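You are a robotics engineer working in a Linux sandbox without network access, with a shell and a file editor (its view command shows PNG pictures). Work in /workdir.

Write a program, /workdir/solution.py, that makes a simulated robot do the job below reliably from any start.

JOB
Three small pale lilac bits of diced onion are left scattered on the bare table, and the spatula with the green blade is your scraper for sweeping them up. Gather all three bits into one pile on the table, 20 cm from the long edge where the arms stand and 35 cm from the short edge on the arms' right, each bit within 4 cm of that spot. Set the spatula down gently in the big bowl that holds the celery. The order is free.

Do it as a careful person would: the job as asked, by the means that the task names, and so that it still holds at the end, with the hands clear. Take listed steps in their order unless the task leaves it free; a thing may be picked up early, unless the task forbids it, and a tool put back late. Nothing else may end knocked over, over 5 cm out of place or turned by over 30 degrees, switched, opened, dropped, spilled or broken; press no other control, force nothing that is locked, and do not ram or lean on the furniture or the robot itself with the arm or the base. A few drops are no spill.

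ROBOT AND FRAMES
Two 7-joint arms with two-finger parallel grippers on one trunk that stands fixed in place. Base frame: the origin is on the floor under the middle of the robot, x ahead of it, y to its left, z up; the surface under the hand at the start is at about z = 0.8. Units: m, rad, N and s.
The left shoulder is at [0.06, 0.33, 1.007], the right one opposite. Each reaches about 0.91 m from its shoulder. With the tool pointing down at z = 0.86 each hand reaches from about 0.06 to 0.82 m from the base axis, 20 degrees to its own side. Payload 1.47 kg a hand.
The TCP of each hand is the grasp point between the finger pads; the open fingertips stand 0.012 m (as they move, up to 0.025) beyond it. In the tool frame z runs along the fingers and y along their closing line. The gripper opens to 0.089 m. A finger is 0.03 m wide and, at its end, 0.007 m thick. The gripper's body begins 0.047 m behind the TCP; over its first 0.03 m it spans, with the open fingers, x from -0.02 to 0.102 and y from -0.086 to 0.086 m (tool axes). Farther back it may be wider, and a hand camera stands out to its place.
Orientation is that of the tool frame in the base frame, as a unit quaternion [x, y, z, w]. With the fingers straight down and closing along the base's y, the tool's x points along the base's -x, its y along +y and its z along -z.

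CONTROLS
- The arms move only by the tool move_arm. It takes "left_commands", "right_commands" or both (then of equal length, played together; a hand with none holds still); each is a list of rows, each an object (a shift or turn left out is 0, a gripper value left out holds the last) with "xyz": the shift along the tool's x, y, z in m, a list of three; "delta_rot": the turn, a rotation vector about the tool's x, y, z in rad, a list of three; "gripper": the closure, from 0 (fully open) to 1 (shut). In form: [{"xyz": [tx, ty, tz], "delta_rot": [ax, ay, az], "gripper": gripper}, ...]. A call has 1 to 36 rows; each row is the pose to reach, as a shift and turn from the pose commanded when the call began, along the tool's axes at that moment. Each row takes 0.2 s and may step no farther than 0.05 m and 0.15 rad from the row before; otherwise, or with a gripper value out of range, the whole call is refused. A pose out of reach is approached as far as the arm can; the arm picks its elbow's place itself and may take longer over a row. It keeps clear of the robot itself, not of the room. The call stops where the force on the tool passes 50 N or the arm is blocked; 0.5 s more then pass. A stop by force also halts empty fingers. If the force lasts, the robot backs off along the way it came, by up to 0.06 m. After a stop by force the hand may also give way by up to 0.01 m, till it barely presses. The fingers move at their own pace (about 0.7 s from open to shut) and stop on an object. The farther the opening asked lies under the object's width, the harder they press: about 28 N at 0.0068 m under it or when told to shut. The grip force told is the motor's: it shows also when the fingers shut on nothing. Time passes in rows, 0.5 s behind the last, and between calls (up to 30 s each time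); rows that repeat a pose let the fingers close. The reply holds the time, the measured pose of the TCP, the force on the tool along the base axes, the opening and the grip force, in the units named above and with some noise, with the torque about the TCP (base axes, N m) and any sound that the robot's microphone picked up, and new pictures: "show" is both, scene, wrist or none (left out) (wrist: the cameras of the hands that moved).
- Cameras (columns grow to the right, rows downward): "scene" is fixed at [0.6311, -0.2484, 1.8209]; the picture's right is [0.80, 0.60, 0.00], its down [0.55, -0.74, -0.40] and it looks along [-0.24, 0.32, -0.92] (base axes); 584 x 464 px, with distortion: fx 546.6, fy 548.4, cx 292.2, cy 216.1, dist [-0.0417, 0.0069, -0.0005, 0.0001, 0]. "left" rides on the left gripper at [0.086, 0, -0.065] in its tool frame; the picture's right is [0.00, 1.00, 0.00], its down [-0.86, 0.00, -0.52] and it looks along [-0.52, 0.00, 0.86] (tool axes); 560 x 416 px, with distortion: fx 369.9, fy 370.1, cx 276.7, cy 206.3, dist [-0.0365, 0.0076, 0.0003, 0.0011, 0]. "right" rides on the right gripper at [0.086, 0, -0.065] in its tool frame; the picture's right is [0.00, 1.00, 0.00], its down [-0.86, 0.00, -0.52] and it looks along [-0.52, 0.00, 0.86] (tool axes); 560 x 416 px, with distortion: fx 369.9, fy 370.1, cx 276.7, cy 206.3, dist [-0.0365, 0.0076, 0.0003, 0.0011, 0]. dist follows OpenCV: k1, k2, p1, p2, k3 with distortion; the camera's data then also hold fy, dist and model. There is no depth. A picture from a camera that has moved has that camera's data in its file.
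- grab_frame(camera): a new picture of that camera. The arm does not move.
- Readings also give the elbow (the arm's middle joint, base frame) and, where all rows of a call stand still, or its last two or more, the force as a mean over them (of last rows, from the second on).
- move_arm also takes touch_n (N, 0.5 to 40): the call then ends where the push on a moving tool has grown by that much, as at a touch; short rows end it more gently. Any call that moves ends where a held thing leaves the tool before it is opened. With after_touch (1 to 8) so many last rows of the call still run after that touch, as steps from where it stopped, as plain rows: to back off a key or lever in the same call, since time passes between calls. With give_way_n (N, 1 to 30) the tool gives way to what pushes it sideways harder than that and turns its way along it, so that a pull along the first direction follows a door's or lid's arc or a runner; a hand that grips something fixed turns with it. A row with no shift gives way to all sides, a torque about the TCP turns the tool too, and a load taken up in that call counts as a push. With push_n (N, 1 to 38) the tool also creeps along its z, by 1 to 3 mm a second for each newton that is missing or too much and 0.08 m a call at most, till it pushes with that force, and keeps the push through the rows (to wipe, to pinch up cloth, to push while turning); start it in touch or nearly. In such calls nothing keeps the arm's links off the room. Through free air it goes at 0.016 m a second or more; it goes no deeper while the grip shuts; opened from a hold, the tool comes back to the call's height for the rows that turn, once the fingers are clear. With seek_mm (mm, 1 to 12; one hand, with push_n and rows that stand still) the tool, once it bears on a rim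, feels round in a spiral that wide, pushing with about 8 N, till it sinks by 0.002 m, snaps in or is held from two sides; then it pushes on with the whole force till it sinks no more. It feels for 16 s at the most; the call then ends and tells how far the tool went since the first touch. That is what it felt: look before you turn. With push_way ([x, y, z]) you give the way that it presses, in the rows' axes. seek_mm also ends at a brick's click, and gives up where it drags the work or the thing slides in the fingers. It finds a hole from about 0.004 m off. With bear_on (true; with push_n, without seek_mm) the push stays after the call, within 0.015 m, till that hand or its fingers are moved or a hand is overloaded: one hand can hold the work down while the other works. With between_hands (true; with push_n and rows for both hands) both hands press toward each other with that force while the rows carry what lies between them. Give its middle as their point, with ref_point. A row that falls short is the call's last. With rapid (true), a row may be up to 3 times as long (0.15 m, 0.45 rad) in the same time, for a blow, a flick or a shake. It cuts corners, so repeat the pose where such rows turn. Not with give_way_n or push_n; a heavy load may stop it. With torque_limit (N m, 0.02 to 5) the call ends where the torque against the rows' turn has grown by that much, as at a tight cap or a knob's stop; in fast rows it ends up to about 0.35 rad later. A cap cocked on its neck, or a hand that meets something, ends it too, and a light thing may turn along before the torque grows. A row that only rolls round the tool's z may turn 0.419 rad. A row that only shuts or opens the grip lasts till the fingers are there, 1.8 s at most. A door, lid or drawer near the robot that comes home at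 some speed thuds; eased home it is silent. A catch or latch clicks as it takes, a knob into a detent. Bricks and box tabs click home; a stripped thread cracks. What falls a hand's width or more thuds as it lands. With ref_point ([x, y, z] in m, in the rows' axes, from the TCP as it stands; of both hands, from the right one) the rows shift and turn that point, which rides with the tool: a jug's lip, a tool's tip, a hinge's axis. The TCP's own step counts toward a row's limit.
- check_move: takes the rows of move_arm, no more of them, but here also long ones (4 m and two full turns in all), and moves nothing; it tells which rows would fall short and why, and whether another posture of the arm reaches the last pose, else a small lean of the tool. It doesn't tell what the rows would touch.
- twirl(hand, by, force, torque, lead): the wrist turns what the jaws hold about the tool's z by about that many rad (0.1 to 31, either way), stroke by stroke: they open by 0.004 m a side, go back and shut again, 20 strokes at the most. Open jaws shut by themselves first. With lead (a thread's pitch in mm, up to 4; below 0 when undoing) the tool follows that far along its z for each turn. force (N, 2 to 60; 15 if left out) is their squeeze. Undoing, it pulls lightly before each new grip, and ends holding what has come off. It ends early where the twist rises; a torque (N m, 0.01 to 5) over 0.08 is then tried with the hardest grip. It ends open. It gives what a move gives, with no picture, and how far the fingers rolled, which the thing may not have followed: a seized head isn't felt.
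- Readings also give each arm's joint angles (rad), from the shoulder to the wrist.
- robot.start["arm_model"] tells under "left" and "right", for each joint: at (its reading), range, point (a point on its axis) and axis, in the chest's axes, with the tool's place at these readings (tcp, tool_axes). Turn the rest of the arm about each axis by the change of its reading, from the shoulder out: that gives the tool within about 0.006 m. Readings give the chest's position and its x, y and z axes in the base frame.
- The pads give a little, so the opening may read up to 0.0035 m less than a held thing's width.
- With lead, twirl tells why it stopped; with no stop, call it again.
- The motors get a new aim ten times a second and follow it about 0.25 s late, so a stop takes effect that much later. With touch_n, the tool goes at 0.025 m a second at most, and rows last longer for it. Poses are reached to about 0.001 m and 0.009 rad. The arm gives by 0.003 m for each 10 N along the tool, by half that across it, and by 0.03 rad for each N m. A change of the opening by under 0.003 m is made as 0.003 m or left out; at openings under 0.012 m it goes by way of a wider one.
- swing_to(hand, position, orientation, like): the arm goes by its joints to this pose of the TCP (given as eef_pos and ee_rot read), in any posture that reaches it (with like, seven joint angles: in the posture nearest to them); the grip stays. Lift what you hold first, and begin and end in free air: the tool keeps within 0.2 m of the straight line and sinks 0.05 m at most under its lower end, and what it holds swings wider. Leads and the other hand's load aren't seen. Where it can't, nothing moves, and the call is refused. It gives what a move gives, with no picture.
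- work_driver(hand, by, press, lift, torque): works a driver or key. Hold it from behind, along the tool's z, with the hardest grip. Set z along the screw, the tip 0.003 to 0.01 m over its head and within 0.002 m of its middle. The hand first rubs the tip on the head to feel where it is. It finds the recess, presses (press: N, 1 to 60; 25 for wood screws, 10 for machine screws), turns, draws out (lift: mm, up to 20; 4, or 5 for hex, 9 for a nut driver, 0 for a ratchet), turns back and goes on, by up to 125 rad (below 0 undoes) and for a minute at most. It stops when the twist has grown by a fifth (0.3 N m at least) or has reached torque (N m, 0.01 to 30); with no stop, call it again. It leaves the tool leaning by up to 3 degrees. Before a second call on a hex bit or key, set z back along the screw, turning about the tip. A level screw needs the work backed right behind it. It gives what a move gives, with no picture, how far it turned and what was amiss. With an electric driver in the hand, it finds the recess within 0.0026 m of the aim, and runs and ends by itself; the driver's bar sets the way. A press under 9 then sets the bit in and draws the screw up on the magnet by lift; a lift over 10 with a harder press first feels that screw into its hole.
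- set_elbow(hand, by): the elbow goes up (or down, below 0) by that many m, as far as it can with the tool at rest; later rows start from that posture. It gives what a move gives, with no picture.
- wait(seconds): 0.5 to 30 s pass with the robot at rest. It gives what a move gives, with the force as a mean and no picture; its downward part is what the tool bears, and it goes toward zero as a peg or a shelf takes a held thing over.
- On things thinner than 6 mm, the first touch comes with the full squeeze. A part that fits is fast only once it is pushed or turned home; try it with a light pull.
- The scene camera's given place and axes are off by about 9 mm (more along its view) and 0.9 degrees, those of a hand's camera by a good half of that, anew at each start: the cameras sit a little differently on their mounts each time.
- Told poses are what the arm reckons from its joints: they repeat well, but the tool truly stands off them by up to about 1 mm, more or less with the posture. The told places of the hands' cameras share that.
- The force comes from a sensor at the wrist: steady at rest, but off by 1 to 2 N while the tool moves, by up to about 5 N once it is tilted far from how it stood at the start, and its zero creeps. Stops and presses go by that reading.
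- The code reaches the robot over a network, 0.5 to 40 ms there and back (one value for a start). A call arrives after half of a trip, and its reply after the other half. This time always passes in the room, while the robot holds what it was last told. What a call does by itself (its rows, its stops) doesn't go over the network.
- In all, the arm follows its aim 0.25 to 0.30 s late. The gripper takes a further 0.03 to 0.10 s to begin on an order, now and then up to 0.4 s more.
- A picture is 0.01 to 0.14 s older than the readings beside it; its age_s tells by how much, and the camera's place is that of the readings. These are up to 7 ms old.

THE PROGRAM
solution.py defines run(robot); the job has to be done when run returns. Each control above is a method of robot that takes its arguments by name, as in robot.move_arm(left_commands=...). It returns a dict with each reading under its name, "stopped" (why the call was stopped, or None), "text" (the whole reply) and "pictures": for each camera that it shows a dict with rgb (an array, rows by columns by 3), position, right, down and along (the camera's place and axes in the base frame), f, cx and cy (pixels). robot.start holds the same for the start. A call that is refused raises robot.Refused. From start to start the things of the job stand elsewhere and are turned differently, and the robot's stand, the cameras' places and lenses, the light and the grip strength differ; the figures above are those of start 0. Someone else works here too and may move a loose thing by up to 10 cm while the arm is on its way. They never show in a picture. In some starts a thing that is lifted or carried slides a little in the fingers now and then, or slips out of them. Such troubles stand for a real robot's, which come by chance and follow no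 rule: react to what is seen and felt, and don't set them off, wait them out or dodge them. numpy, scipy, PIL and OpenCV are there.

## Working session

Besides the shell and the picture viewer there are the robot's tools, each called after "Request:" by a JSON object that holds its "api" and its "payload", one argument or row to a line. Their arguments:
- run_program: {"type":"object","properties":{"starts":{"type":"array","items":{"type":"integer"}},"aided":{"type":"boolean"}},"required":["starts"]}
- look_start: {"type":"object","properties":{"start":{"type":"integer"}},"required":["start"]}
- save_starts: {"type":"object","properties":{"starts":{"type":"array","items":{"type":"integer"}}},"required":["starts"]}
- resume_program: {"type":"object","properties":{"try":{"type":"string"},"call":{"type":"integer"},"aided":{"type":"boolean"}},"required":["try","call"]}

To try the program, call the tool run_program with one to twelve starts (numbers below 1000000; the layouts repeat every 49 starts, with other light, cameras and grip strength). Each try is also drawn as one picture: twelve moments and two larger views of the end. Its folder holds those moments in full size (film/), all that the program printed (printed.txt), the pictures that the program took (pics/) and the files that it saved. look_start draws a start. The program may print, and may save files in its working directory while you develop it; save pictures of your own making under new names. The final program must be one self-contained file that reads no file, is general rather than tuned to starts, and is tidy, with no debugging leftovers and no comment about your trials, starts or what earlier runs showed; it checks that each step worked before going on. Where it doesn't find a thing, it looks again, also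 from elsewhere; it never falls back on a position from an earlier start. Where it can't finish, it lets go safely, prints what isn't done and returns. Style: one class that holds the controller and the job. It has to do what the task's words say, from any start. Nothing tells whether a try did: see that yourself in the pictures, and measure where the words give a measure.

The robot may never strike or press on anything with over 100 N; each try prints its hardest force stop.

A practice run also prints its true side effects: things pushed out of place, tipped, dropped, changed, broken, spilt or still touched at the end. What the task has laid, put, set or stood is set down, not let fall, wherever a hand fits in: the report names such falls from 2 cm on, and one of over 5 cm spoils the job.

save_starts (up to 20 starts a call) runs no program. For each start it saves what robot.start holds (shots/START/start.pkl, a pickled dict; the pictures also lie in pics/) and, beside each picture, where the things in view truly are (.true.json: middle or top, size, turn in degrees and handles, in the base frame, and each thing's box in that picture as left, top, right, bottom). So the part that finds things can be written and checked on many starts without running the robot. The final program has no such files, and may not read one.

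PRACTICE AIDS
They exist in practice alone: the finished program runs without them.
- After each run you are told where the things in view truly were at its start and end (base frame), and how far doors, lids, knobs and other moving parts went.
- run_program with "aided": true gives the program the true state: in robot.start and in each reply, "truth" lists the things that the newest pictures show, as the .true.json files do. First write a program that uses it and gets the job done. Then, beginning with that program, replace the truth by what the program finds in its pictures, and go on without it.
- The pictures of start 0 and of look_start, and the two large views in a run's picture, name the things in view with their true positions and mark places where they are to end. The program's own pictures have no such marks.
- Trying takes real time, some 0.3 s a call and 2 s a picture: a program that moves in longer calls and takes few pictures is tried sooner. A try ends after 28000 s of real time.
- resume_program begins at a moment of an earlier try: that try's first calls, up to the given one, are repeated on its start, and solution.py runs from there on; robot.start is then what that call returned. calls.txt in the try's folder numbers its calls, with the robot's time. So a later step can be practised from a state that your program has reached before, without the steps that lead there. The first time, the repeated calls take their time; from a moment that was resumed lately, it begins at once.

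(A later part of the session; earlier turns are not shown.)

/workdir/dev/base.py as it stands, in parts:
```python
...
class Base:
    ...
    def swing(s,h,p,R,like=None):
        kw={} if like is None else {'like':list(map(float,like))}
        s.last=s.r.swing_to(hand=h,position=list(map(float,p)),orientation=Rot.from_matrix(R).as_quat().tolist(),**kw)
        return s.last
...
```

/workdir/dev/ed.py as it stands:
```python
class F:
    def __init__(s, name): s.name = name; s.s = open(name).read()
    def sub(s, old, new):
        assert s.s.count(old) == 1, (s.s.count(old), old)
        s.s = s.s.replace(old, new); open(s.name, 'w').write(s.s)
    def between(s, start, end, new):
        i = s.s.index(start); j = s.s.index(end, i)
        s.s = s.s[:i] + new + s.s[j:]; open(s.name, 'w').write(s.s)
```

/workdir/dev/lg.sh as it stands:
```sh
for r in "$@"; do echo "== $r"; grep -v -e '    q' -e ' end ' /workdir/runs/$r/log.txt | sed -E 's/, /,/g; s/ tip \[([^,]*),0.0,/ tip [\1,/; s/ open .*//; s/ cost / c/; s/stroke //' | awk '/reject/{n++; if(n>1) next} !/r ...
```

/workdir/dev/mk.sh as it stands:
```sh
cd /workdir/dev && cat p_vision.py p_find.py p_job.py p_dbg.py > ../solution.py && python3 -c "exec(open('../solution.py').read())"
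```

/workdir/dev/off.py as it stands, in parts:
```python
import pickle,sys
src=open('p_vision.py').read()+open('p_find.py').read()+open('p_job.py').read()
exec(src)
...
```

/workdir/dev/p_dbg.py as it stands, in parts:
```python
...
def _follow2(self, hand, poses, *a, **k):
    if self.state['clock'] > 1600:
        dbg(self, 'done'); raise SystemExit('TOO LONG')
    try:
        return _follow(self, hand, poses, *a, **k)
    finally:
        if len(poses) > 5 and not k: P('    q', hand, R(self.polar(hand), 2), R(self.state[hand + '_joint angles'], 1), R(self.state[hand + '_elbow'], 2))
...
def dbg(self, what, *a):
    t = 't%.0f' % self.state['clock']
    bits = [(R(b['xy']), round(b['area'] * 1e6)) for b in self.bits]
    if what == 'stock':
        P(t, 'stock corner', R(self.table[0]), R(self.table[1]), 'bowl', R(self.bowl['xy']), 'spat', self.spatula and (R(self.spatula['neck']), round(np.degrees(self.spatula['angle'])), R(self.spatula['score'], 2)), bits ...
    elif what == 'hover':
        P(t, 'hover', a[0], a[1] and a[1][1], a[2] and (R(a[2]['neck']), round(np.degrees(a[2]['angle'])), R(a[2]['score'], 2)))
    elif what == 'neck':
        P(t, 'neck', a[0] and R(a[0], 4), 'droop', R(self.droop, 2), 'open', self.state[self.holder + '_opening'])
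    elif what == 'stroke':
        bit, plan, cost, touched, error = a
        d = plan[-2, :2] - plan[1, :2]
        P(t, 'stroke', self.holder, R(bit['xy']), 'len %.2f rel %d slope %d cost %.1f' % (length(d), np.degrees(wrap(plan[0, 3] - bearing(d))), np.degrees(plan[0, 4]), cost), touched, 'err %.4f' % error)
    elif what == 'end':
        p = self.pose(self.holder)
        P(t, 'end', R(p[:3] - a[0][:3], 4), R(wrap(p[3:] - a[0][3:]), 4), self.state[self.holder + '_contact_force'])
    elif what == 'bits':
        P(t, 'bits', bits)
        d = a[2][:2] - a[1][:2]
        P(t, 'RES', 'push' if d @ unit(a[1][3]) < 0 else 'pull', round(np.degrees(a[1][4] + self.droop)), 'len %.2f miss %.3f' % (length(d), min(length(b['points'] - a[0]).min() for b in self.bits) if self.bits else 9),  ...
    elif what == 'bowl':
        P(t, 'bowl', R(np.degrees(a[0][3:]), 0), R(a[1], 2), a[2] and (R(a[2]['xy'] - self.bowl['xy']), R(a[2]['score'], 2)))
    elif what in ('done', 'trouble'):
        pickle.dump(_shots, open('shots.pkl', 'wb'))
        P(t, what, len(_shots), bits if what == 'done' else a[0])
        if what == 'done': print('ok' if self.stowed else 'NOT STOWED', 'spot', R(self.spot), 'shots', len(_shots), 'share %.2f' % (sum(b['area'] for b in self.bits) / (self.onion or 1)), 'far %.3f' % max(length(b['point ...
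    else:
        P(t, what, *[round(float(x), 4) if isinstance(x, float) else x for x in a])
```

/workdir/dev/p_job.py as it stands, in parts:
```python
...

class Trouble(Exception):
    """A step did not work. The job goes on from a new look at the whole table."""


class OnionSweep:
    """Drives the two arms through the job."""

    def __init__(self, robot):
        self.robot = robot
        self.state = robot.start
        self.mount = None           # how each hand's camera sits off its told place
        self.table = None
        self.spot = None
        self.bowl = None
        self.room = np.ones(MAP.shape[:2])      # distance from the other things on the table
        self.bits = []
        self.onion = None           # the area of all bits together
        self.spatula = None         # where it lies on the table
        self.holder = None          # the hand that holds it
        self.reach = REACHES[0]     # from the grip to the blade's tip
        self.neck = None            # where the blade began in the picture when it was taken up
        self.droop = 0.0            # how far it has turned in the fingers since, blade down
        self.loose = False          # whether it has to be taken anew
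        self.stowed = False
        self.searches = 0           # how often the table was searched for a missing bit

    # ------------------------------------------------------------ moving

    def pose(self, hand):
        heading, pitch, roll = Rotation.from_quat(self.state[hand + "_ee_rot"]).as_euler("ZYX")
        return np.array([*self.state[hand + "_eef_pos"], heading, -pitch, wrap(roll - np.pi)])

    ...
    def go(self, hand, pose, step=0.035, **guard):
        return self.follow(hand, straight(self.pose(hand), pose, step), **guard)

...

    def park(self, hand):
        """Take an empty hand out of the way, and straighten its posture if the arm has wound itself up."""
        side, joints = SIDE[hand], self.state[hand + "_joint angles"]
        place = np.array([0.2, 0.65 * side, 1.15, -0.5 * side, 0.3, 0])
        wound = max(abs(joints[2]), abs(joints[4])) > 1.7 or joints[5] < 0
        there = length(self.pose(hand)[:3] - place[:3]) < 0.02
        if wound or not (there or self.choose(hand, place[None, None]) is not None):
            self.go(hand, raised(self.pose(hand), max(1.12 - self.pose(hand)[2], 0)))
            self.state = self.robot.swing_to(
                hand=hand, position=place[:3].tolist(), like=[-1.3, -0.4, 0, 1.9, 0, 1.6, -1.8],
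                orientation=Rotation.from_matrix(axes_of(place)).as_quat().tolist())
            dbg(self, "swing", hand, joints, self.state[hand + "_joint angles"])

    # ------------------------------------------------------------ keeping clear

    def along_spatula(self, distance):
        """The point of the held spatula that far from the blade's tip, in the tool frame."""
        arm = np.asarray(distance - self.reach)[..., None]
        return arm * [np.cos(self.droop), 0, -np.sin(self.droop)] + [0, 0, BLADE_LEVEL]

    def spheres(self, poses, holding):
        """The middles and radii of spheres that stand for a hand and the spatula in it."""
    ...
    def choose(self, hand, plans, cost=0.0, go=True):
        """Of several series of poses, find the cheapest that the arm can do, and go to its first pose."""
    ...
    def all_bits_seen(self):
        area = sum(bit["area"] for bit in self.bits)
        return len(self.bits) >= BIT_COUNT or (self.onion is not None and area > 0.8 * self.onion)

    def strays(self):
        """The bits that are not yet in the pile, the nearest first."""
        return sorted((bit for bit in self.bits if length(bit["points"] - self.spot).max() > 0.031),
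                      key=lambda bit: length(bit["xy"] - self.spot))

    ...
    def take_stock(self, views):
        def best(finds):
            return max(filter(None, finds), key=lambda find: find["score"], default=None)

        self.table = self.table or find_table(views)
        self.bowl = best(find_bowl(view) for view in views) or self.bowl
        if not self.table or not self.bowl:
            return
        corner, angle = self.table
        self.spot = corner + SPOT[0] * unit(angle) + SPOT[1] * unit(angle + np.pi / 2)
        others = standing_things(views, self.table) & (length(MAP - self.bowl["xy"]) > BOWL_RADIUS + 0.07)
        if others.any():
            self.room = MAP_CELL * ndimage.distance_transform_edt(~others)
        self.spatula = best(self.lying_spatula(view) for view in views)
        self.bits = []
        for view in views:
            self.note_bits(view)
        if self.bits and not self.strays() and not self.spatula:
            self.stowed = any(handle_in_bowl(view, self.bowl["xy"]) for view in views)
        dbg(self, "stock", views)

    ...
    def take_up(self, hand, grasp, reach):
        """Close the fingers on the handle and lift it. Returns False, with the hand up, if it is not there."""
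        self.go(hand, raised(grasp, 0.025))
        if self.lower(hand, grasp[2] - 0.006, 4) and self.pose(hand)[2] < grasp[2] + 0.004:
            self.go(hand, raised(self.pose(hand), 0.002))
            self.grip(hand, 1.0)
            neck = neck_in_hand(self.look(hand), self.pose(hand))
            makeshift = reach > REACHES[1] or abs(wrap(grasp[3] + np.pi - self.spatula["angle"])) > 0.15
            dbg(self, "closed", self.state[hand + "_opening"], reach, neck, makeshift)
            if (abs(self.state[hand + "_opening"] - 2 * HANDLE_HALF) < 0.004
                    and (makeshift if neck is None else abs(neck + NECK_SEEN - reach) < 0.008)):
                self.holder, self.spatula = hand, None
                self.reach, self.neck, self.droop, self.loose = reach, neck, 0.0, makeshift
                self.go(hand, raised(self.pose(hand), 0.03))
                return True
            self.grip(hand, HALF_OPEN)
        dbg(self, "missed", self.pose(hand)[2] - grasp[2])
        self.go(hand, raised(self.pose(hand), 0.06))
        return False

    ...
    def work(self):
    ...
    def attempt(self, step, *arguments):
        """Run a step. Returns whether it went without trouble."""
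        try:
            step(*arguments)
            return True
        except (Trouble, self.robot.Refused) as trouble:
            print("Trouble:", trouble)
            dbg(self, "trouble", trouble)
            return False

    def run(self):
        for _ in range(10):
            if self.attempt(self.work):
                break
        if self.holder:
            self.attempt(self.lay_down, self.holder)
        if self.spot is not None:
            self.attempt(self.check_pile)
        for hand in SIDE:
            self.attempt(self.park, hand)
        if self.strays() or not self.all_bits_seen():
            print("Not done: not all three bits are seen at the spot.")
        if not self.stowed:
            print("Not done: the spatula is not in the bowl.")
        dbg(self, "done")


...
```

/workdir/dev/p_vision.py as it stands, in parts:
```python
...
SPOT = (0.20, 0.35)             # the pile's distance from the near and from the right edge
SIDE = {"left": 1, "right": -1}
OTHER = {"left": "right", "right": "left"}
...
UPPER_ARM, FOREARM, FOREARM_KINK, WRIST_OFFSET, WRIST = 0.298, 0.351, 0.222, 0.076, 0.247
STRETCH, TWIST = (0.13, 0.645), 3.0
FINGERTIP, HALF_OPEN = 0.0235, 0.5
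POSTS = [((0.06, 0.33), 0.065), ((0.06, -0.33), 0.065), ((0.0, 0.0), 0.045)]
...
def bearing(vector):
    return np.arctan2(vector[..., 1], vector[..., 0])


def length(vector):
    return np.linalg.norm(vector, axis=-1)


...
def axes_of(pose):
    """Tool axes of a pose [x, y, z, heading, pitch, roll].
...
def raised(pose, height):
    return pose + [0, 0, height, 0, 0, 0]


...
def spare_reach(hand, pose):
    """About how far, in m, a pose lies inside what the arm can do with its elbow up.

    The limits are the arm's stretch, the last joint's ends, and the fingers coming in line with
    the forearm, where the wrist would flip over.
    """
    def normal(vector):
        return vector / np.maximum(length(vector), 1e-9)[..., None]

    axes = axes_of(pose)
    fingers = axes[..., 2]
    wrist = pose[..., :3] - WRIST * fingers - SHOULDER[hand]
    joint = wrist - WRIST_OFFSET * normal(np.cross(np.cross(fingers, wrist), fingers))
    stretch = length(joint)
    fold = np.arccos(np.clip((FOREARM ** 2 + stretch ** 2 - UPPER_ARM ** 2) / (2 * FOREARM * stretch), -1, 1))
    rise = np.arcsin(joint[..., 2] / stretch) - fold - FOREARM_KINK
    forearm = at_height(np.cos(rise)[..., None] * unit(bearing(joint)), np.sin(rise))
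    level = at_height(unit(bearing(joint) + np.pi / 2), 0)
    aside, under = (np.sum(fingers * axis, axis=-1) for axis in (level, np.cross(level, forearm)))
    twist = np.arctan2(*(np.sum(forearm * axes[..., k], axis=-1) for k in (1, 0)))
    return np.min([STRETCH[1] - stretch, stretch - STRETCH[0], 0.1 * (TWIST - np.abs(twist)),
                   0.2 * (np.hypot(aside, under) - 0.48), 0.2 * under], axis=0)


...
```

```bash
cd /workdir/dev; python3 off.py > /tmp/off_before.txt; python3 - <<'EOF'
from ed import F
v=F('p_vision.py')
v.sub('STRETCH, TWIST = (0.13, 0.645), 3.0','STRETCH, TWIST, ACROSS = (0.13, 0.645), 3.0, 1.55')
v.sub('''    The limits are the arm's stretch, the last joint's ends, and the fingers coming in line with
    the forearm, where the wrist would flip over.
''','''    The limits are the arm's stretch, the last joint's ends, the swing across the trunk, and the
    fingers coming in line with the forearm, where the wrist would flip over.
''')
v.sub('''                   0.2 * (np.hypot(aside, under) - 0.48), 0.2 * under], axis=0)''',
'''                   0.12 * (ACROSS + SIDE[hand] * bearing(wrist)),
                   0.2 * (np.hypot(aside, under) - 0.48), 0.2 * under], axis=0)''')
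j=F('p_job.py')
j.between('    def park(self, hand):','    # ------------------------------------------------------------ keeping clear','''    def park(self, hand):
        """Take an empty hand out of the way, and straighten its posture if the arm has wound itself up."""
        place = np.array([0.2, 0.65 * SIDE[hand], 1.15, -0.5 * SIDE[hand], 0.3, 0])

        def away():
            return length(self.pose(hand)[:3] - place[:3]) > 0.02

        if away():
            self.attempt(self.choose, hand, place[None, None])
        joints = self.state[hand + "_joint angles"]
        if away() or max(abs(joints[2]), abs(joints[4])) > 1.7 or joints[5] < 0:
            self.go(hand, raised(self.pose(hand), max(1.12 - self.pose(hand)[2], 0)))
            self.state = self.robot.swing_to(
                hand=hand, position=place[:3].tolist(), like=[-1.3, -0.4, 0, 1.9, 0, 1.6, -1.8],
                orientation=Rotation.from_matrix(axes_of(place)).as_quat().tolist())
            dbg(self, "swing", hand, joints, self.state[hand + "_joint angles"])

''')
d=F('p_dbg.py')
d.sub("max(length(b['points'] - self.spot).max() for b in self.bits))","max((length(b['points'] - self.spot).max() for b in self.bits), default=9))")
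EOF
python3 off.py > /tmp/off_after.txt; diff /tmp/off_before.txt /tmp/off_after.txt; cat /tmp/off_after.txt; sed -n 270,292p p_job.py
```

```text
1c1
< 10 0.1(r0.48 t-1.5) - | 0.5/2.5 3.0/4.2 0.6/4.2 [[0.4, 0.27], [0.26, -0.23], [0.59, 0.02]] | bowl 0.77 0.6/3.2
---
> 10 0.1(r0.48 t-1.5) - | 0.5/2.5 3.2/4.2 0.6/4.2 [[0.4, 0.27], [0.26, -0.23], [0.59, 0.02]] | bowl 0.77 0.6/3.2
2a3
> 20 1.0(r0.19 t1.0) 0.1(r0.65 t-0.4) | 3.1/3.9 3.0/0.0 3.4/0.1 [[0.2, -0.18], [0.38, -0.27], [0.43, -0.18]] | bowl 0.72 0.1/2.0
4c5
< 29 1.0(r0.19 t-0.9) 0.0(r0.66 t-2.4) | 1.7/0.1 inf/5.0 4.1/0.1 [[0.29, 0.11], [0.21, -0.31], [0.53, -0.23]] | bowl 0.72 0.1/2.0
---
> 29 1.0(r0.19 t-0.9) 0.1(r0.66 t-2.4) | 1.7/0.1 inf/5.0 4.1/0.1 [[0.29, 0.11], [0.21, -0.31], [0.53, -0.23]] | bowl 0.72 0.1/2.0
10 0.1(r0.48 t-1.5) - | 0.5/2.5 3.2/4.2 0.6/4.2 [[0.4, 0.27], [0.26, -0.23], [0.59, 0.02]] | bowl 0.77 0.6/3.2
17 0.0(r0.50 t1.2) 0.0(r0.60 t-0.1) | 0.8/1.5 3.4/4.0 3.2/0.0 [[0.41, 0.19], [0.24, -0.27], [0.47, -0.14]] | bowl 0.77 0.4/inf
20 1.0(r0.19 t1.0) 0.1(r0.65 t-0.4) | 3.1/3.9 3.0/0.0 3.4/0.1 [[0.2, -0.18], [0.38, -0.27], [0.43, -0.18]] | bowl 0.72 0.1/2.0
22 0.2(r0.43 t1.1) 0.0(r0.55 t-0.3) | 0.5/2.2 1.4/0.4 inf/3.4 [[0.51, -0.07], [0.39, -0.32], [0.66, -0.14]] | bowl 0.77 0.6/3.2
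29 1.0(r0.19 t-0.9) 0.1(r0.66 t-2.4) | 1.7/0.1 inf/5.0 4.1/0.1 [[0.29, 0.11], [0.21, -0.31], [0.53, -0.23]] | bowl 0.72 0.1/2.0
31 0.1(r0.47 t0.1) - | 3.6/3.6 0.0/1.0 [[0.25, -0.31], [0.52, 0.04]] | bowl 0.77 0.9/2.3
    def survey(self):
        """Look the table over with both hands, and again from elsewhere while something is missing."""
        views = []
        for shift in ((0, 0, 0), (0.03, 0.1, -0.06), (-0.04, -0.1, 0.05)):
            for hand in ("right", "left"):
                self.park(OTHER[hand])
                self.grip(hand, 0.0)
                for xy in SURVEY[hand]:
                    pose = pose_with(CAMERA, at_height(xy, 1.25) + shift, -SIDE[hand] * np.pi / 2, 0.49)
                    if self.choose(hand, pose[None, None]) is not None:
                        views.append(self.look(hand))
            if self.mount is None:
                first = [dict(make_view(self.robot.start["pictures"][hand], 0.089, False), hand=hand) for hand in SIDE]
                self.mount = mount_errors(first + views)
                views = [remount(view, self.mount[view["hand"]]) for view in views]
            self.take_stock(views)
            if self.table and self.bowl and self.all_bits_seen() and (self.spatula or self.stowed):
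                return
        for name, thing in (("table's edges", self.table), ("bowl", self.bowl), ("onion", self.bits),
                            ("spatula", self.spatula or self.stowed)):
            if not thing:
                raise Trouble(f"the {name} could not be found")
```

```bash
cd /workdir/dev; python3 - <<'EOF'
from ed import F
j=F('p_job.py')
j.sub('''class Trouble(Exception):
    """A step did not work. The job goes on from a new look at the whole table."""


class OnionSweep:
    """Drives the two arms through the job."""
''','''class OnionSweep:
    """Drives the two arms through the job.

    A step that does not work raises RuntimeError; the job then goes on from a new look at the whole table.
    """
''')
j.s=j.s.replace('raise Trouble(','raise RuntimeError('); open('p_job.py','w').write(j.s)
j.sub('''        self.searches = 0           # how often the table was searched for a missing bit
''','''        self.searches = 0           # how often the table was searched for a missing bit
        self.setbacks = 0           # steps that failed since the spatula was last taken up
''')
j.sub('''                self.holder, self.spatula = hand, None
''','''                self.holder, self.spatula, self.setbacks = hand, None, 0
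''')
j.sub('''    def strays(self):
        """The bits that are not yet in the pile, the nearest first."""
        return sorted((bit for bit in self.bits if length(bit["points"] - self.spot).max() > 0.031),''',
'''    def strays(self, radius=PILE_AIM):
        """The bits that do not lie wholly within the radius of the spot, the nearest first."""
        return sorted((bit for bit in self.bits if length(bit["points"] - self.spot).max() > radius),''')
j.sub('''        except (Trouble, self.robot.Refused) as trouble:
            print("Trouble:", trouble)
''','''        except (RuntimeError, self.robot.Refused) as trouble:
            print("Trouble:", trouble)
            self.setbacks += 1
''')
j.sub('''        for _ in range(10):
            if self.attempt(self.work):
                break
''','''        for _ in range(20):
            if self.attempt(self.work) or self.setbacks > 5:
                break
''')
j.sub("if self.strays() or not self.all_bits_seen():","if self.strays(PILE_LIMIT) or not self.all_bits_seen():")
j.sub("if self.bits and not self.strays() and not self.spatula:","if self.bits and not self.strays(PILE_LIMIT) and not self.spatula:")
v=F('p_vision.py')
v.sub('''SIDE = {"left": 1''','''PILE_AIM, PILE_LIMIT = 0.031, 0.04      # how close to the spot the bits are swept, and have to be
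SIDE = {"left": 1''')
d=F('p_dbg.py')
d.sub("self.state['clock'] > 1600","self.state['clock'] > 2200")
EOF
grep -n "Trouble" p_job.py; sh mk.sh
```

```text
582:            print("Trouble:", trouble)
```

Request:
{"api": "resume_program", "payload": {
  "try": "024_start87",
  "call": 537
}}

```text
start 87: the program ran to its end; ended at 721 s after 19 calls; force stops 0; side effects: scraper is still touched; picture: runs/026_start87/film.png
truly, at the start (base frame, m): silicone spatula middle [0.552, 0.27, 0.806], turned -84.0 degrees; onion piece middle [0.324, -0.163, 0.801], turned -171.0 degrees; plank table top [0.77, 0.46, 0.8], turned -90.0 degrees; onion piece middle [0.396, -0.398, 0.801], turned 126.0 degrees; onion piece middle [0.652, -0.15, 0.802], turned -173.0 degrees; enamel bowl middle [0.771, 0.155, 0.849], turned -90.0 degrees
truly, at the end (base frame, m): silicone spatula middle [0.205, 0.648, 1.132], turned 151.0 degrees; plank table top [0.77, 0.46, 0.8], turned -90.0 degrees; onion piece middle [0.399, -0.372, 0.801], turned 130.0 degrees; onion piece middle [0.401, -0.104, 0.802], turned -133.0 degrees; enamel bowl middle [0.771, 0.155, 0.849], turned -90.0 degrees
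Trouble: it found no way there; nothing moved
Trouble: it found no way there; nothing moved
Trouble: it found no way there; nothing moved
Trouble: it found no way there; nothing moved
Trouble: it found no way there; nothing moved
Trouble: it found no way there; nothing moved
Trouble: it found no way there; nothing moved
Not done: not all three bits are seen at the spot.
Not done: the spatula is not in the bowl.
NOT STOWED spot nan shots 0 share 0.00 far 9.000
```

```bash
cd /workdir; cat runs/026_start87/log.txt | cut -c1-200; cat runs/026_start87/calls.txt | tail -22
```

```text
    q left [0.36, 1.36, 0.38, -1.86, 0.3, 0.0] [-2.8, 1.0, 2.3, 1.9, -0.5, 1.8, -1.0] [-0.15, 0.44, 1.19]
t715 elbow 0.2242 [-0.128, 0.3958, 1.228] [-3.007, 0.84, 2.271, 1.873, -0.346, 1.721, -1.164]
t716 trouble 0 it found no way there; nothing moved
t717 trouble 0 it found no way there; nothing moved
t717 trouble 0 it found no way there; nothing moved
t718 trouble 0 it found no way there; nothing moved
t719 trouble 0 it found no way there; nothing moved
t720 trouble 0 it found no way there; nothing moved
t721 trouble 0 it found no way there; nothing moved
t721 done 0 []
528 685.9 s move_arm
529 689.2 s move_arm
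530 690.1 s move_arm
531 695.9 s move_arm
532 696.6 s move_arm
533 697.8 s move_arm
534 697.8 s grab_frame
535 698.6 s move_arm
536 698.6 s check_move
537 702.9 s move_arm
538 703.0 s check_move
539 706.9 s move_arm
540 710.5 s move_arm
541 714.0 s move_arm
542 715.0 s set_elbow
543 715.8 s move_arm
544 716.6 s move_arm
545 717.4 s move_arm
546 718.2 s move_arm
547 719.0 s move_arm
548 719.8 s move_arm
549 720.6 s move_arm
```

View /workdir/runs/026_start87/film.png

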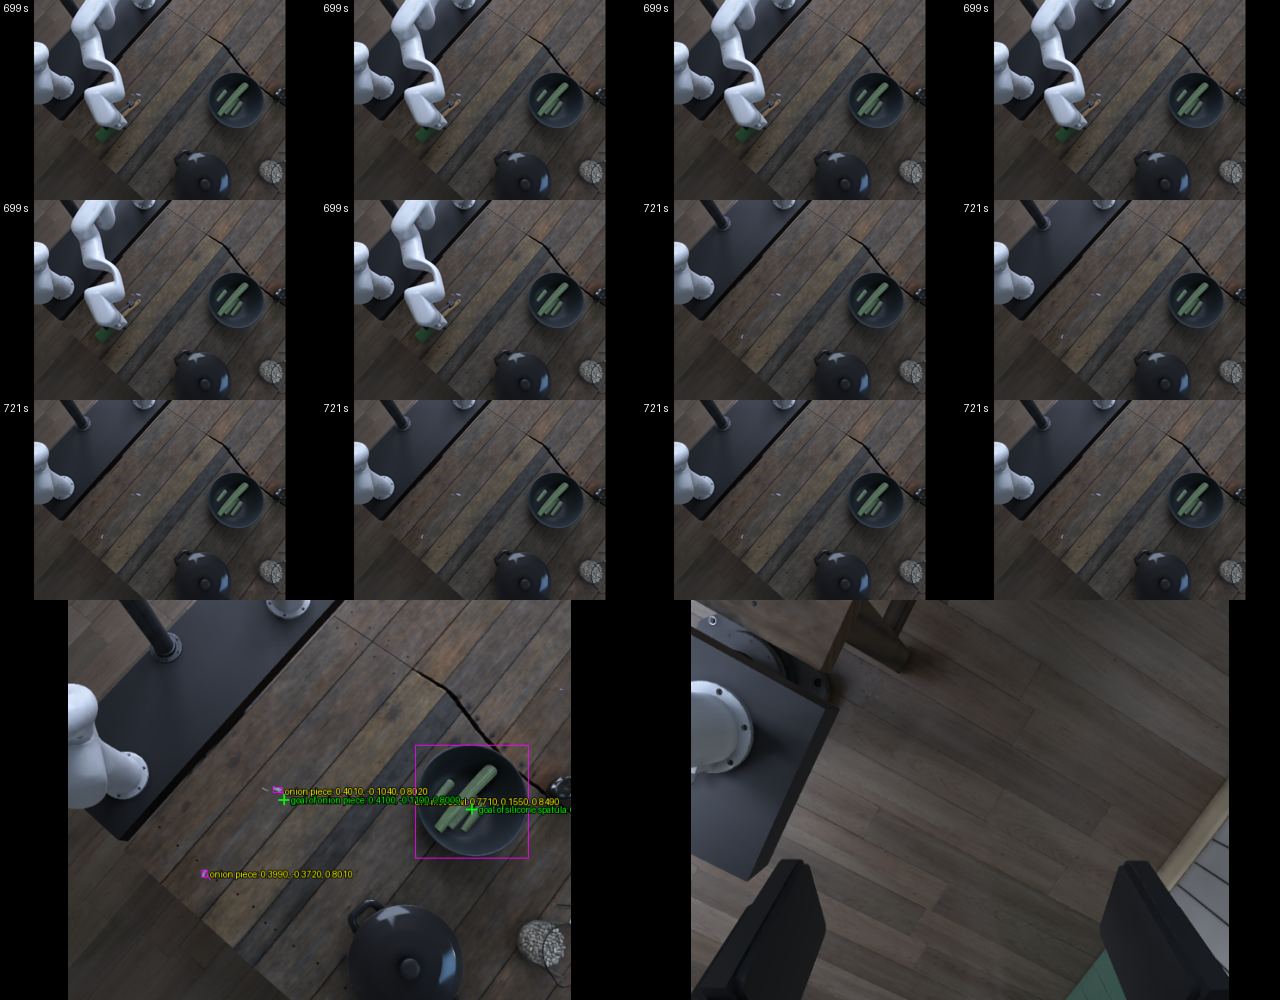

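```bash
cd /workdir/dev; python3 - <<'EOF'
from ed import F
j=F('p_job.py')
j.between('    def park(self, hand):','    # ------------------------------------------------------------ keeping clear','''    def swing(self, hand, pose):
        """Rise well clear of the table and go to a pose by the joints, into an easy posture."""
        self.go(hand, raised(self.pose(hand), max(1.12 - self.pose(hand)[2], 0)))
        self.state = self.robot.swing_to(
            hand=hand, position=pose[:3].tolist(), like=EASY_JOINTS,
            orientation=Rotation.from_matrix(axes_of(pose)).as_quat().tolist())
        dbg(self, "swing", hand, self.state[hand + "_joint angles"])

    def park(self, hand):
        """Take an empty hand out of the way, and straighten its posture if the arm has wound itself up."""
        def away():
            return length(self.pose(hand)[:3] - place[:3]) > 0.02

        place = np.array([0.2, 0.65 * SIDE[hand], 1.15, -0.5 * SIDE[hand], 0.3, 0])
        joints = self.state[hand + "_joint angles"]
        if away() and (max(abs(joints[2]), abs(joints[4])) > 1.7 or joints[5] < 0):
            self.attempt(self.swing, hand, place)
        if away() and self.choose(hand, place[None, None]) is None:
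            self.swing(hand, place)

''')
j.sub('''            print("Trouble:", trouble)
            self.setbacks += 1
''','''            print("Trouble:", trouble)
''')
j.sub('''            if self.attempt(self.work) or self.setbacks > 5:
                break
''','''            if self.setbacks > 5 or self.attempt(self.work):
                break
            self.setbacks += 1
''')
j.sub("# steps that failed since the spatula was last taken up","# new beginnings since the spatula was last taken up")
v=F('p_vision.py')
v.sub('FINGERTIP, HALF_OPEN','EASY_JOINTS = [-1.3, -0.4, 0, 1.9, 0, 1.6, -1.8]\nFINGERTIP, HALF_OPEN')
EOF
sh mk.sh
```

```text
(no output)
```

Request:
{"api": "resume_program", "payload": {
  "try": "024_start87",
  "call": 540
}}

```text
start 87: the program crashed; ended at 757 s after 41 calls; force stops 0; side effects: scraper on the floor; scraper was dropped, not set down; picture: runs/027_start87/film.png
truly, at the start (base frame, m): silicone spatula middle [0.552, 0.27, 0.806], turned -84.0 degrees; onion piece middle [0.324, -0.163, 0.801], turned -171.0 degrees; plank table top [0.77, 0.46, 0.8], turned -90.0 degrees; onion piece middle [0.396, -0.398, 0.801], turned 126.0 degrees; onion piece middle [0.652, -0.15, 0.802], turned -173.0 degrees; enamel bowl middle [0.771, 0.155, 0.849], turned -90.0 degrees
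truly, at the end (base frame, m): silicone spatula middle [-0.495, 0.316, 0.007], turned -154.0 degrees; plank table top [0.77, 0.46, 0.8], turned -90.0 degrees; onion piece middle [0.399, -0.372, 0.801], turned 130.0 degrees; onion piece middle [0.401, -0.104, 0.802], turned -133.0 degrees; enamel bowl middle [0.771, 0.155, 0.849], turned -90.0 degrees
Trouble: the left hand did not get there: out of reach
Traceback (most recent call last):
  File "solution.py", line 1137, in run
    OnionSweep(robot).run()
    ~~~~~~~~~~~~~~~~~~~~~^^
  File "solution.py", line 1120, in run
    if self.setbacks > 5 or self.attempt(self.work):
                            ~~~~~~~~~~~~^^^^^^^^^^^
  File "solution.py", line 1111, in attempt
    step(*arguments)
    ~~~~^^^^^^^^^^^^
  File "solution.py", line 1072, in work
    self.survey()
    ~~~~~~~~~~~^^
  File "solution.py", line 814, in survey
    first = [dict(make_view(self.robot.start["pictures"][hand], 0.089, False), hand=hand) for hand in SIDE]
                            ~~~~~~~~~~~~~~~~~~~~~~~~~~~~^^^^^^
KeyError: 'left'
```

```bash
cd /workdir/dev; cat > ../solution.py <<'EOF'
def run(robot):
    print(robot.start["text"])
    r = robot.wait(seconds=0.5)
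    print(r["left_opening"], r["left_eef_pos"])
EOF
```

```text
(no output)
```

Request:
{"api": "resume_program", "payload": {
  "try": "024_start87",
  "call": 540
}}

```text
start 87: the program ran to its end; ended at 707 s after 1 calls; force stops 0; side effects: scraper is still touched; picture: runs/028_start87/film.png
truly, at the start (base frame, m): silicone spatula middle [0.552, 0.27, 0.806], turned -84.0 degrees; onion piece middle [0.324, -0.163, 0.801], turned -171.0 degrees; plank table top [0.77, 0.46, 0.8], turned -90.0 degrees; onion piece middle [0.396, -0.398, 0.801], turned 126.0 degrees; onion piece middle [0.652, -0.15, 0.802], turned -173.0 degrees; enamel bowl middle [0.771, 0.155, 0.849], turned -90.0 degrees
truly, at the end (base frame, m): silicone spatula middle [0.355, -0.24, 0.936], turned -180.0 degrees; plank table top [0.77, 0.46, 0.8], turned -90.0 degrees; onion piece middle [0.399, -0.372, 0.801], turned 130.0 degrees; onion piece middle [0.401, -0.104, 0.802], turned -133.0 degrees; enamel bowl middle [0.771, 0.155, 0.849], turned -90.0 degrees
clock: 705.6
left_eef_pos: [0.3434, -0.2396, 0.9523]
left_ee_rot: [0.958, 0.0, 0.288, 0.002]
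left_contact_force: [0.3, 0.4, -0.3]
left_wrist_torque: [-0.04, 0.07, -0.05]
left_opening: 0.0165
left_grasp_force: 28.2
left_joint angles: [-0.949, -0.949, 1.826, 1.613, 0.468, 0.939, 0.942]
left_elbow: [-0.042, 0.101, 1.167]
left hand out of reach, approached as far as the arm can: row 1 (row 1: the arm would meet the other arm; short by 0.033 m and 0.0 rad)
right_eef_pos: [0.2008, -0.6499, 1.1508]
right_ee_rot: [0.957, 0.249, 0.141, -0.038]
right_contact_force: [-0.1, -0.7, 0.0]
right_wrist_torque: [0.11, -0.04, 0.04]
right_opening: 0.0889
right_grasp_force: 0.0
right_joint angles: [-2.173, -0.443, 0.583, 1.85, 0.496, 1.815, -2.077]
right_elbow: [0.1319, -0.2761, 1.291]
left joints allow a turn about the tool's z of: [4.538, 0.0]
chest position: [0.0001, -0.0002, 1.0071]
chest axes: [[1.0, 0.0, 0.0], [0.0, 1.0, 0.0], [0.0, 0.0, 1.0]]
0.0165 [0.3434, -0.2396, 0.9523]
```

```bash
cd /workdir/dev; sh mk.sh
```

```text
(no output)
```

Request:
{"api": "run_program", "payload": {
  "starts": [100,101,102,103,104,105,106,107,108,109,110,111]
}}

```text
start 100: the program ran to its end; ended at 249 s after 176 calls; force stops 0; side effects: none; picture: runs/029_start100/film.png
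truly, at the start (base frame, m): silicone spatula middle [0.268, 0.31, 0.806], turned 14.0 degrees; onion piece middle [0.35, 0.113, 0.801], turned 119.0 degrees; onion piece middle [0.551, -0.156, 0.801], turned -21.0 degrees; onion piece middle [0.493, -0.241, 0.802], turned 149.0 degrees; enamel bowl middle [0.721, 0.155, 0.849], turned -90.0 degrees; celery stick middle [0.67, 0.155, 0.808], turned -92.0 degrees
truly, at the end (base frame, m): silicone spatula middle [0.762, 0.124, 0.869], turned 157.0 degrees; onion piece middle [0.364, -0.111, 0.801], turned -2.0 degrees; onion piece middle [0.352, -0.118, 0.802], turned -179.0 degrees; enamel bowl middle [0.721, 0.155, 0.849], turned -90.0 degrees
Trouble: the spatula slipped out of the fingers
ok spot [0.364, -0.108] shots 33 share 0.95 far 0.024

start 101: the program ran to its end; ended at 272 s after 181 calls; force stops 0; side effects: none; picture: runs/029_start101/film.png
truly, at the start (base frame, m): silicone spatula middle [0.489, 0.392, 0.806], turned -78.0 degrees; onion piece middle [0.376, 0.09, 0.801], turned -107.0 degrees; plank table top [0.72, 0.46, 0.8], turned -90.0 degrees; onion piece middle [0.521, -0.329, 0.801], turned 31.0 degrees; onion piece middle [0.301, -0.051, 0.802], turned 150.0 degrees; enamel bowl middle [0.721, 0.155, 0.849], turned -90.0 degrees
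truly, at the end (base frame, m): silicone spatula middle [0.775, 0.12, 0.877], turned 155.0 degrees; onion piece middle [0.364, -0.091, 0.801], turned -105.0 degrees; plank table top [0.72, 0.46, 0.8], turned -90.0 degrees; onion piece middle [0.359, -0.106, 0.802], turned 138.0 degrees; enamel bowl middle [0.721, 0.155, 0.849], turned -90.0 degrees
ok spot [0.364, -0.106] shots 26 share 0.94 far 0.023

start 102: the program ran to its end; ended at 168 s after 118 calls; force stops 0; side effects: none; picture: runs/029_start102/film.png
truly, at the start (base frame, m): silicone spatula middle [0.37, 0.279, 0.806], turned -26.0 degrees; onion piece middle [0.48, 0.011, 0.801], turned -42.0 degrees; plank table top [0.72, 0.46, 0.8], turned -90.0 degrees; onion piece middle [0.535, -0.092, 0.801], turned 130.0 degrees; onion piece middle [0.449, -0.058, 0.802], turned 121.0 degrees; enamel bowl middle [0.721, 0.156, 0.849], turned -90.0 degrees
truly, at the end (base frame, m): silicone spatula middle [0.773, 0.16, 0.871], turned -172.0 degrees; onion piece middle [0.363, -0.106, 0.801], turned -75.0 degrees; onion piece middle [0.374, -0.102, 0.801], turned 117.0 degrees; onion piece middle [0.361, -0.116, 0.802], turned 147.0 degrees; enamel bowl middle [0.721, 0.156, 0.849], turned -90.0 degrees
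ok spot [0.362, -0.106] shots 21 share 0.95 far 0.019

start 103: the program ran to its end; ended at 364 s after 245 calls; force stops 0; side effects: none; picture: runs/029_start103/film.png
truly, at the start (base frame, m): silicone spatula middle [0.371, 0.129, 0.806], turned 89.0 degrees; onion piece middle [0.249, 0.066, 0.801], turned -55.0 degrees; onion piece middle [0.559, -0.155, 0.801], turned 50.0 degrees; onion piece middle [0.698, -0.025, 0.802], turned -21.0 degrees; enamel bowl middle [0.721, 0.155, 0.849], turned -90.0 degrees
truly, at the end (base frame, m): silicone spatula middle [0.775, 0.155, 0.872], turned 180.0 degrees; onion piece middle [0.358, -0.109, 0.801], turned -79.0 degrees; onion piece middle [0.369, -0.108, 0.801], turned 104.0 degrees; onion piece middle [0.381, -0.105, 0.802], turned -43.0 degrees; enamel bowl middle [0.721, 0.155, 0.849], turned -90.0 degrees
ok spot [0.362, -0.106] shots 32 share 0.94 far 0.023

start 104: the program ran to its end; ended at 263 s after 173 calls; force stops 0; side effects: none; picture: runs/029_start104/film.png
truly, at the start (base frame, m): silicone spatula middle [0.433, 0.168, 0.806], turned -94.0 degrees; plank table top [0.72, 0.51, 0.8], turned -90.0 degrees; onion piece middle [0.627, 0.031, 0.802], turned -151.0 degrees; enamel bowl middle [0.721, 0.205, 0.849], turned -90.0 degrees; celery stick middle [0.67, 0.205, 0.808], turned -92.0 degrees
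truly, at the end (base frame, m): silicone spatula middle [0.686, 0.238, 0.867], turned -37.0 degrees; onion piece middle [0.355, -0.057, 0.801], turned 130.0 degrees; plank table top [0.72, 0.51, 0.8], turned -90.0 degrees; onion piece middle [0.37, -0.057, 0.801], turned 71.0 degrees; onion piece middle [0.37, -0.069, 0.802], turned -118.0 degrees; enamel bowl middle [0.721, 0.205, 0.849], turned -90.0 degrees
ok spot [0.362, -0.057] shots 25 share 0.88 far 0.020

start 105: the program ran to its end; ended at 229 s after 173 calls; force stops 0; side effects: none; picture: runs/029_start105/film.png
truly, at the start (base frame, m): silicone spatula middle [0.526, 0.485, 0.806], turned 81.0 degrees; plank table top [0.72, 0.51, 0.8], turned -90.0 degrees; onion piece middle [0.545, -0.098, 0.801], turned 57.0 degrees; onion piece middle [0.392, 0.041, 0.802], turned 68.0 degrees; enamel bowl middle [0.721, 0.206, 0.849], turned -90.0 degrees; casserole lid middle [0.82, -0.17, 0.934], turned -10.0 degrees; dutch oven middle [0.82, -0.17, 0.856], turned -10.0 degrees
truly, at the end (base frame, m): silicone spatula middle [0.774, 0.197, 0.872], turned 173.0 degrees; plank table top [0.72, 0.51, 0.8], turned -90.0 degrees; onion piece middle [0.356, -0.048, 0.802], turned 10.0 degrees; enamel bowl middle [0.721, 0.206, 0.849], turned -90.0 degrees
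Trouble: the spatula slipped out of the fingers
ok spot [0.363, -0.056] shots 33 share 0.95 far 0.020

start 106: the program ran to its end; ended at 279 s after 186 calls; force stops 0; side effects: none; picture: runs/029_start106/film.png
truly, at the start (base frame, m): silicone spatula middle [0.451, 0.273, 0.806], turned 123.0 degrees; plank table top [0.72, 0.46, 0.8], turned -90.0 degrees; onion piece middle [0.602, -0.197, 0.802], turned -179.0 degrees; enamel bowl middle [0.721, 0.155, 0.849], turned -90.0 degrees
truly, at the end (base frame, m): silicone spatula middle [0.66, 0.183, 0.876], turned -27.0 degrees; onion piece middle [0.36, -0.097, 0.801], turned 1.0 degrees; plank table top [0.72, 0.46, 0.8], turned -90.0 degrees; onion piece middle [0.35, -0.113, 0.801], turned 1.0 degrees; onion piece middle [0.363, -0.108, 0.802], turned -163.0 degrees; enamel bowl middle [0.721, 0.156, 0.849], turned -90.0 degrees
ok spot [0.361, -0.106] shots 28 share 0.96 far 0.021

start 107: the program ran to its end; ended at 240 s after 163 calls; force stops 0; side effects: none; picture: runs/029_start107/film.png
truly, at the start (base frame, m): silicone spatula middle [0.462, 0.351, 0.806], turned 9.0 degrees; onion piece middle [0.48, -0.237, 0.801], turned 141.0 degrees; plank table top [0.77, 0.41, 0.8], turned -90.0 degrees; onion piece middle [0.449, -0.333, 0.801], turned -139.0 degrees; onion piece middle [0.486, -0.024, 0.802], turned -153.0 degrees; enamel bowl middle [0.771, 0.105, 0.849], turned -90.0 degrees
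truly, at the end (base frame, m): silicone spatula middle [0.821, 0.089, 0.872], turned 166.0 degrees; onion piece middle [0.416, -0.172, 0.801], turned 159.0 degrees; plank table top [0.77, 0.41, 0.8], turned -90.0 degrees; onion piece middle [0.411, -0.159, 0.801], turned -161.0 degrees; onion piece middle [0.419, -0.15, 0.802], turned -160.0 degrees; enamel bowl middle [0.771, 0.105, 0.849], turned -90.0 degrees; wooden spoon middle [0.35, 0.9, 0.808], turned -90.0 degrees
ok spot [0.412, -0.157] shots 25 share 0.88 far 0.022

start 108: the program ran to its end; ended at 228 s after 162 calls; force stops 0; side effects: none; picture: runs/029_start108/film.png
truly, at the start (base frame, m): silicone spatula middle [0.527, 0.429, 0.806], turned 104.0 degrees; onion piece middle [0.396, 0.272, 0.801], turned 4.0 degrees; plank table top [0.77, 0.46, 0.8], turned -90.0 degrees; onion piece middle [0.257, -0.227, 0.801], turned 110.0 degrees; onion piece middle [0.594, 0.019, 0.802], turned -162.0 degrees; enamel bowl middle [0.771, 0.155, 0.849], turned -90.0 degrees
truly, at the end (base frame, m): silicone spatula middle [0.818, 0.144, 0.869], turned 176.0 degrees; plank table top [0.77, 0.46, 0.8], turned -90.0 degrees; onion piece middle [0.415, -0.109, 0.802], turned 135.0 degrees; enamel bowl middle [0.771, 0.155, 0.849], turned -90.0 degrees
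ok spot [0.413, -0.106] shots 26 share 0.92 far 0.022

start 109: the program ran to its end; ended at 172 s after 120 calls; force stops 0; side effects: none; picture: runs/029_start109/film.png
truly, at the start (base frame, m): silicone spatula middle [0.345, 0.37, 0.806], turned -173.0 degrees; onion piece middle [0.562, 0.047, 0.801], turned -125.0 degrees; onion piece middle [0.326, -0.106, 0.802], turned 12.0 degrees; enamel bowl middle [0.771, 0.155, 0.849], turned -90.0 degrees
truly, at the end (base frame, m): silicone spatula middle [0.822, 0.146, 0.872], turned 174.0 degrees; onion piece middle [0.401, -0.096, 0.801], turned -175.0 degrees; onion piece middle [0.412, -0.113, 0.801], turned 22.0 degrees; onion piece middle [0.408, -0.105, 0.802], turned 27.0 degrees; enamel bowl middle [0.771, 0.155, 0.849], turned -90.0 degrees
ok spot [0.413, -0.108] shots 21 share 0.92 far 0.023

start 110: the program ran to its end; ended at 240 s after 165 calls; force stops 0; side effects: none; picture: runs/029_start110/film.png
truly, at the start (base frame, m): silicone spatula middle [0.32, 0.35, 0.806], turned -70.0 degrees; onion piece middle [0.492, 0.036, 0.801], turned 70.0 degrees; plank table top [0.72, 0.46, 0.8], turned -90.0 degrees; onion piece middle [0.514, -0.362, 0.801], turned -42.0 degrees; onion piece middle [0.479, -0.254, 0.802], turned 177.0 degrees; enamel bowl middle [0.721, 0.155, 0.849], turned -90.0 degrees
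truly, at the end (base frame, m): silicone spatula middle [0.683, 0.184, 0.866], turned -31.0 degrees; onion piece middle [0.366, -0.104, 0.801], turned 129.0 degrees; plank table top [0.72, 0.46, 0.8], turned -90.0 degrees; onion piece middle [0.344, -0.1, 0.802], turned 169.0 degrees; enamel bowl middle [0.721, 0.155, 0.849], turned -90.0 degrees
ok spot [0.362, -0.108] shots 26 share 0.94 far 0.031

start 111: the program ran to its end; ended at 448 s after 331 calls; force stops 0; side effects: none; picture: runs/029_start111/film.png
truly, at the start (base frame, m): silicone spatula middle [0.518, 0.147, 0.806], turned -90.0 degrees; plank table top [0.72, 0.46, 0.8], turned -90.0 degrees; onion piece middle [0.588, -0.284, 0.801], turned 110.0 degrees; onion piece middle [0.365, -0.017, 0.802], turned 167.0 degrees; enamel bowl middle [0.721, 0.155, 0.849], turned -90.0 degrees
truly, at the end (base frame, m): silicone spatula middle [0.775, 0.154, 0.872], turned -180.0 degrees; plank table top [0.72, 0.46, 0.8], turned -90.0 degrees; onion piece middle [0.37, -0.09, 0.801], turned 61.0 degrees; onion piece middle [0.361, -0.083, 0.802], turned -132.0 degrees; enamel bowl middle [0.721, 0.155, 0.849], turned -90.0 degrees
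Trouble: the left hand did not get there: out of reach
Trouble: the spatula slipped out of the fingers
ok spot [0.361, -0.106] shots 53 share 0.94 far 0.031
```

```bash
cd /workdir; sh dev/lg.sh 029_start111 | cut -c1-170; grep -n -B4 -A1 "out of reach" runs/029_start111/log.txt | cut -c1-200
```

```text
== 029_start111
t38 stock corner [0.159,-0.454] -0.007 bowl [0.723,0.155] spat ([0.517,0.12],270,1.88) [([0.187,-0.159],119),([0.587,-0.282],145),([0.364,-0.016],189)]
t57 hover right 0.133 ([0.517,0.121],270,1.23)
t69 closed 0.0165 0.133 0.0205 False
  [t78 neck 0.019]t83 right [0.363,-0.015] len 0.11 rel 0 slope 55 c0.0 True err 0.0021
t90 RES pull 55 len 0.11 miss 0.001 True
  [t92 neck 0.0185]t98 right [0.186,-0.16] len 0.09 rel 0 slope 36 c4.5 True err 0.0033
  [t104 neck 0.019]t104 RES pull 36 len 0.09 miss 0.000 True
t114 elbow -0.259 [0.1019,-0.441,1.28] [1.48,-0.354,-1.684,2.194,0.248,1.042,-1.902]
  [t114 neck 0.017]t121 right [0.587,-0.283] len 0.16 rel 0 slope 51 c0.1 True err -0.0000
t129 RES pull 55 len 0.16 miss 0.001 True
t134 right [0.477,-0.198] len 0.16 rel 0 slope 51 c0.0 True err 0.0045
  [t141 neck 0.014]t141 RES pull 58 len 0.16 miss 0.001 True
t141 handover
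t169 swing right [-1.204,-0.358,-0.122,1.885,0.246,1.681,-1.796]
t180 hover left 0.133 ([0.435,0.059],0,1.38)
t190 closed 0.0165 0.133 0.0195 False
  reject left [0.51,-1.18,0.11,2.46,0.63,0.0] row 25 (row 25: the arm would meet the other arm; short by 0.011 m and 0.07 rad; another posture of the arm reaches the la
  [t196 neck 0.0165]  reject left [0.51,-1.12,0.12,2.19,0.58,0.0] row 14,15,16 (row 14: the arm would meet the other arm; short by 0.012 m and 0.122 rad; another posture 
t204 trouble 22 the left hand did not get there: out of reach
t266 stock corner [0.159,-0.454] -0.007 bowl [0.723,0.155] spat ([0.444,0.009],281,1.65) [([0.356,-0.099],323),([0.239,-0.216],115)]
t281 hover left 0.133 ([0.444,0.008],280,1.36)
t291 closed 0.0165 0.133 0.0205 False
  reject left [0.52,-1.18,0.11,2.47,0.63,0.0] row 15,16,17,18 (row 15: the arm would meet the other arm; short by 0.015 m and 0.052 rad; another posture of the arm r
  [t297 neck 0.0215]  reject left [0.51,-1.18,0.11,2.46,0.63,0.0] row 18,19,20,21,22,23 (row 18: the arm would meet the other arm; short by 0.014 m and 0.122 rad; another
t303 left [0.237,-0.215] len 0.08 rel 0 slope 48 c4.1 True err 0.0013
  [t309 neck 0.019]t309 RES pull 48 len 0.08 miss 0.007 True
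t315 left [0.29,-0.241] len 0.16 rel 0 slope 36 c0.7 True err 0.0078
t315 reseat 0.0
t318 trouble 36 the spatula slipped out of the fingers
t334 elbow 0.2239 [-0.0801,-0.384,1.2639] [0.382,-0.707,0.037,2.234,0.476,1.417,-1.185]
t362 stock corner [0.159,-0.454] -0.007 bowl [0.722,0.154] spat ([0.445,0.014],280,1.6) [([0.357,-0.099],320),([0.292,-0.24],115)]
t377 hover left 0.133 ([0.446,0.013],280,1.28)
t389 closed 0.0165 0.133 0.0215 False
  [t394 neck 0.0135]t400 left [0.29,-0.241] len 0.16 rel 0 slope 28 c0.7 True err 0.0063
  [t407 neck 0.0125]t407 RES pull 37 len 0.16 miss 0.000 True
t411 rim [0. 0.] 0.4812
t416 bowl [0.0,14.0,0.0] 0.0 None
t426 rest True 0.0015
t448 done 53 [([0.364,-0.091],413)]
68-    q left [0.42, -1.25, 0.18, 0.73, 0.35, 0.0] [0.9, -0.1, 0.3, 2.3, -0.3, 0.7, 0.9] [0.05, 0.31, 1.3]
69-t196 neck 0.0165 droop 0.05 open 0.0159
70-  reject left [0.51, -1.12, 0.12, 2.19, 0.58, 0.0] row 14, 15, 16 (row 14: the arm would meet the other arm; short by 0.012 m and 0.122 rad; another posture of the arm reach
71-    q left [0.63, -1.32, 0.12, 2.6, 0.58, 0.0] [1.2, 0.6, 0.2, 1.3, -0.4, 1.7, 2.7] [0.13, 0.12, 1.21]
72:t204 trouble 22 the left hand did not get there: out of reach
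73-    q left [0.49, -0.67, 0.12, 2.41, -0.0, 0.0] [0.5, 0.2, 0.2, 2.1, -0.0, 0.9, 2.4] [0.14, 0.28, 1.29]
```

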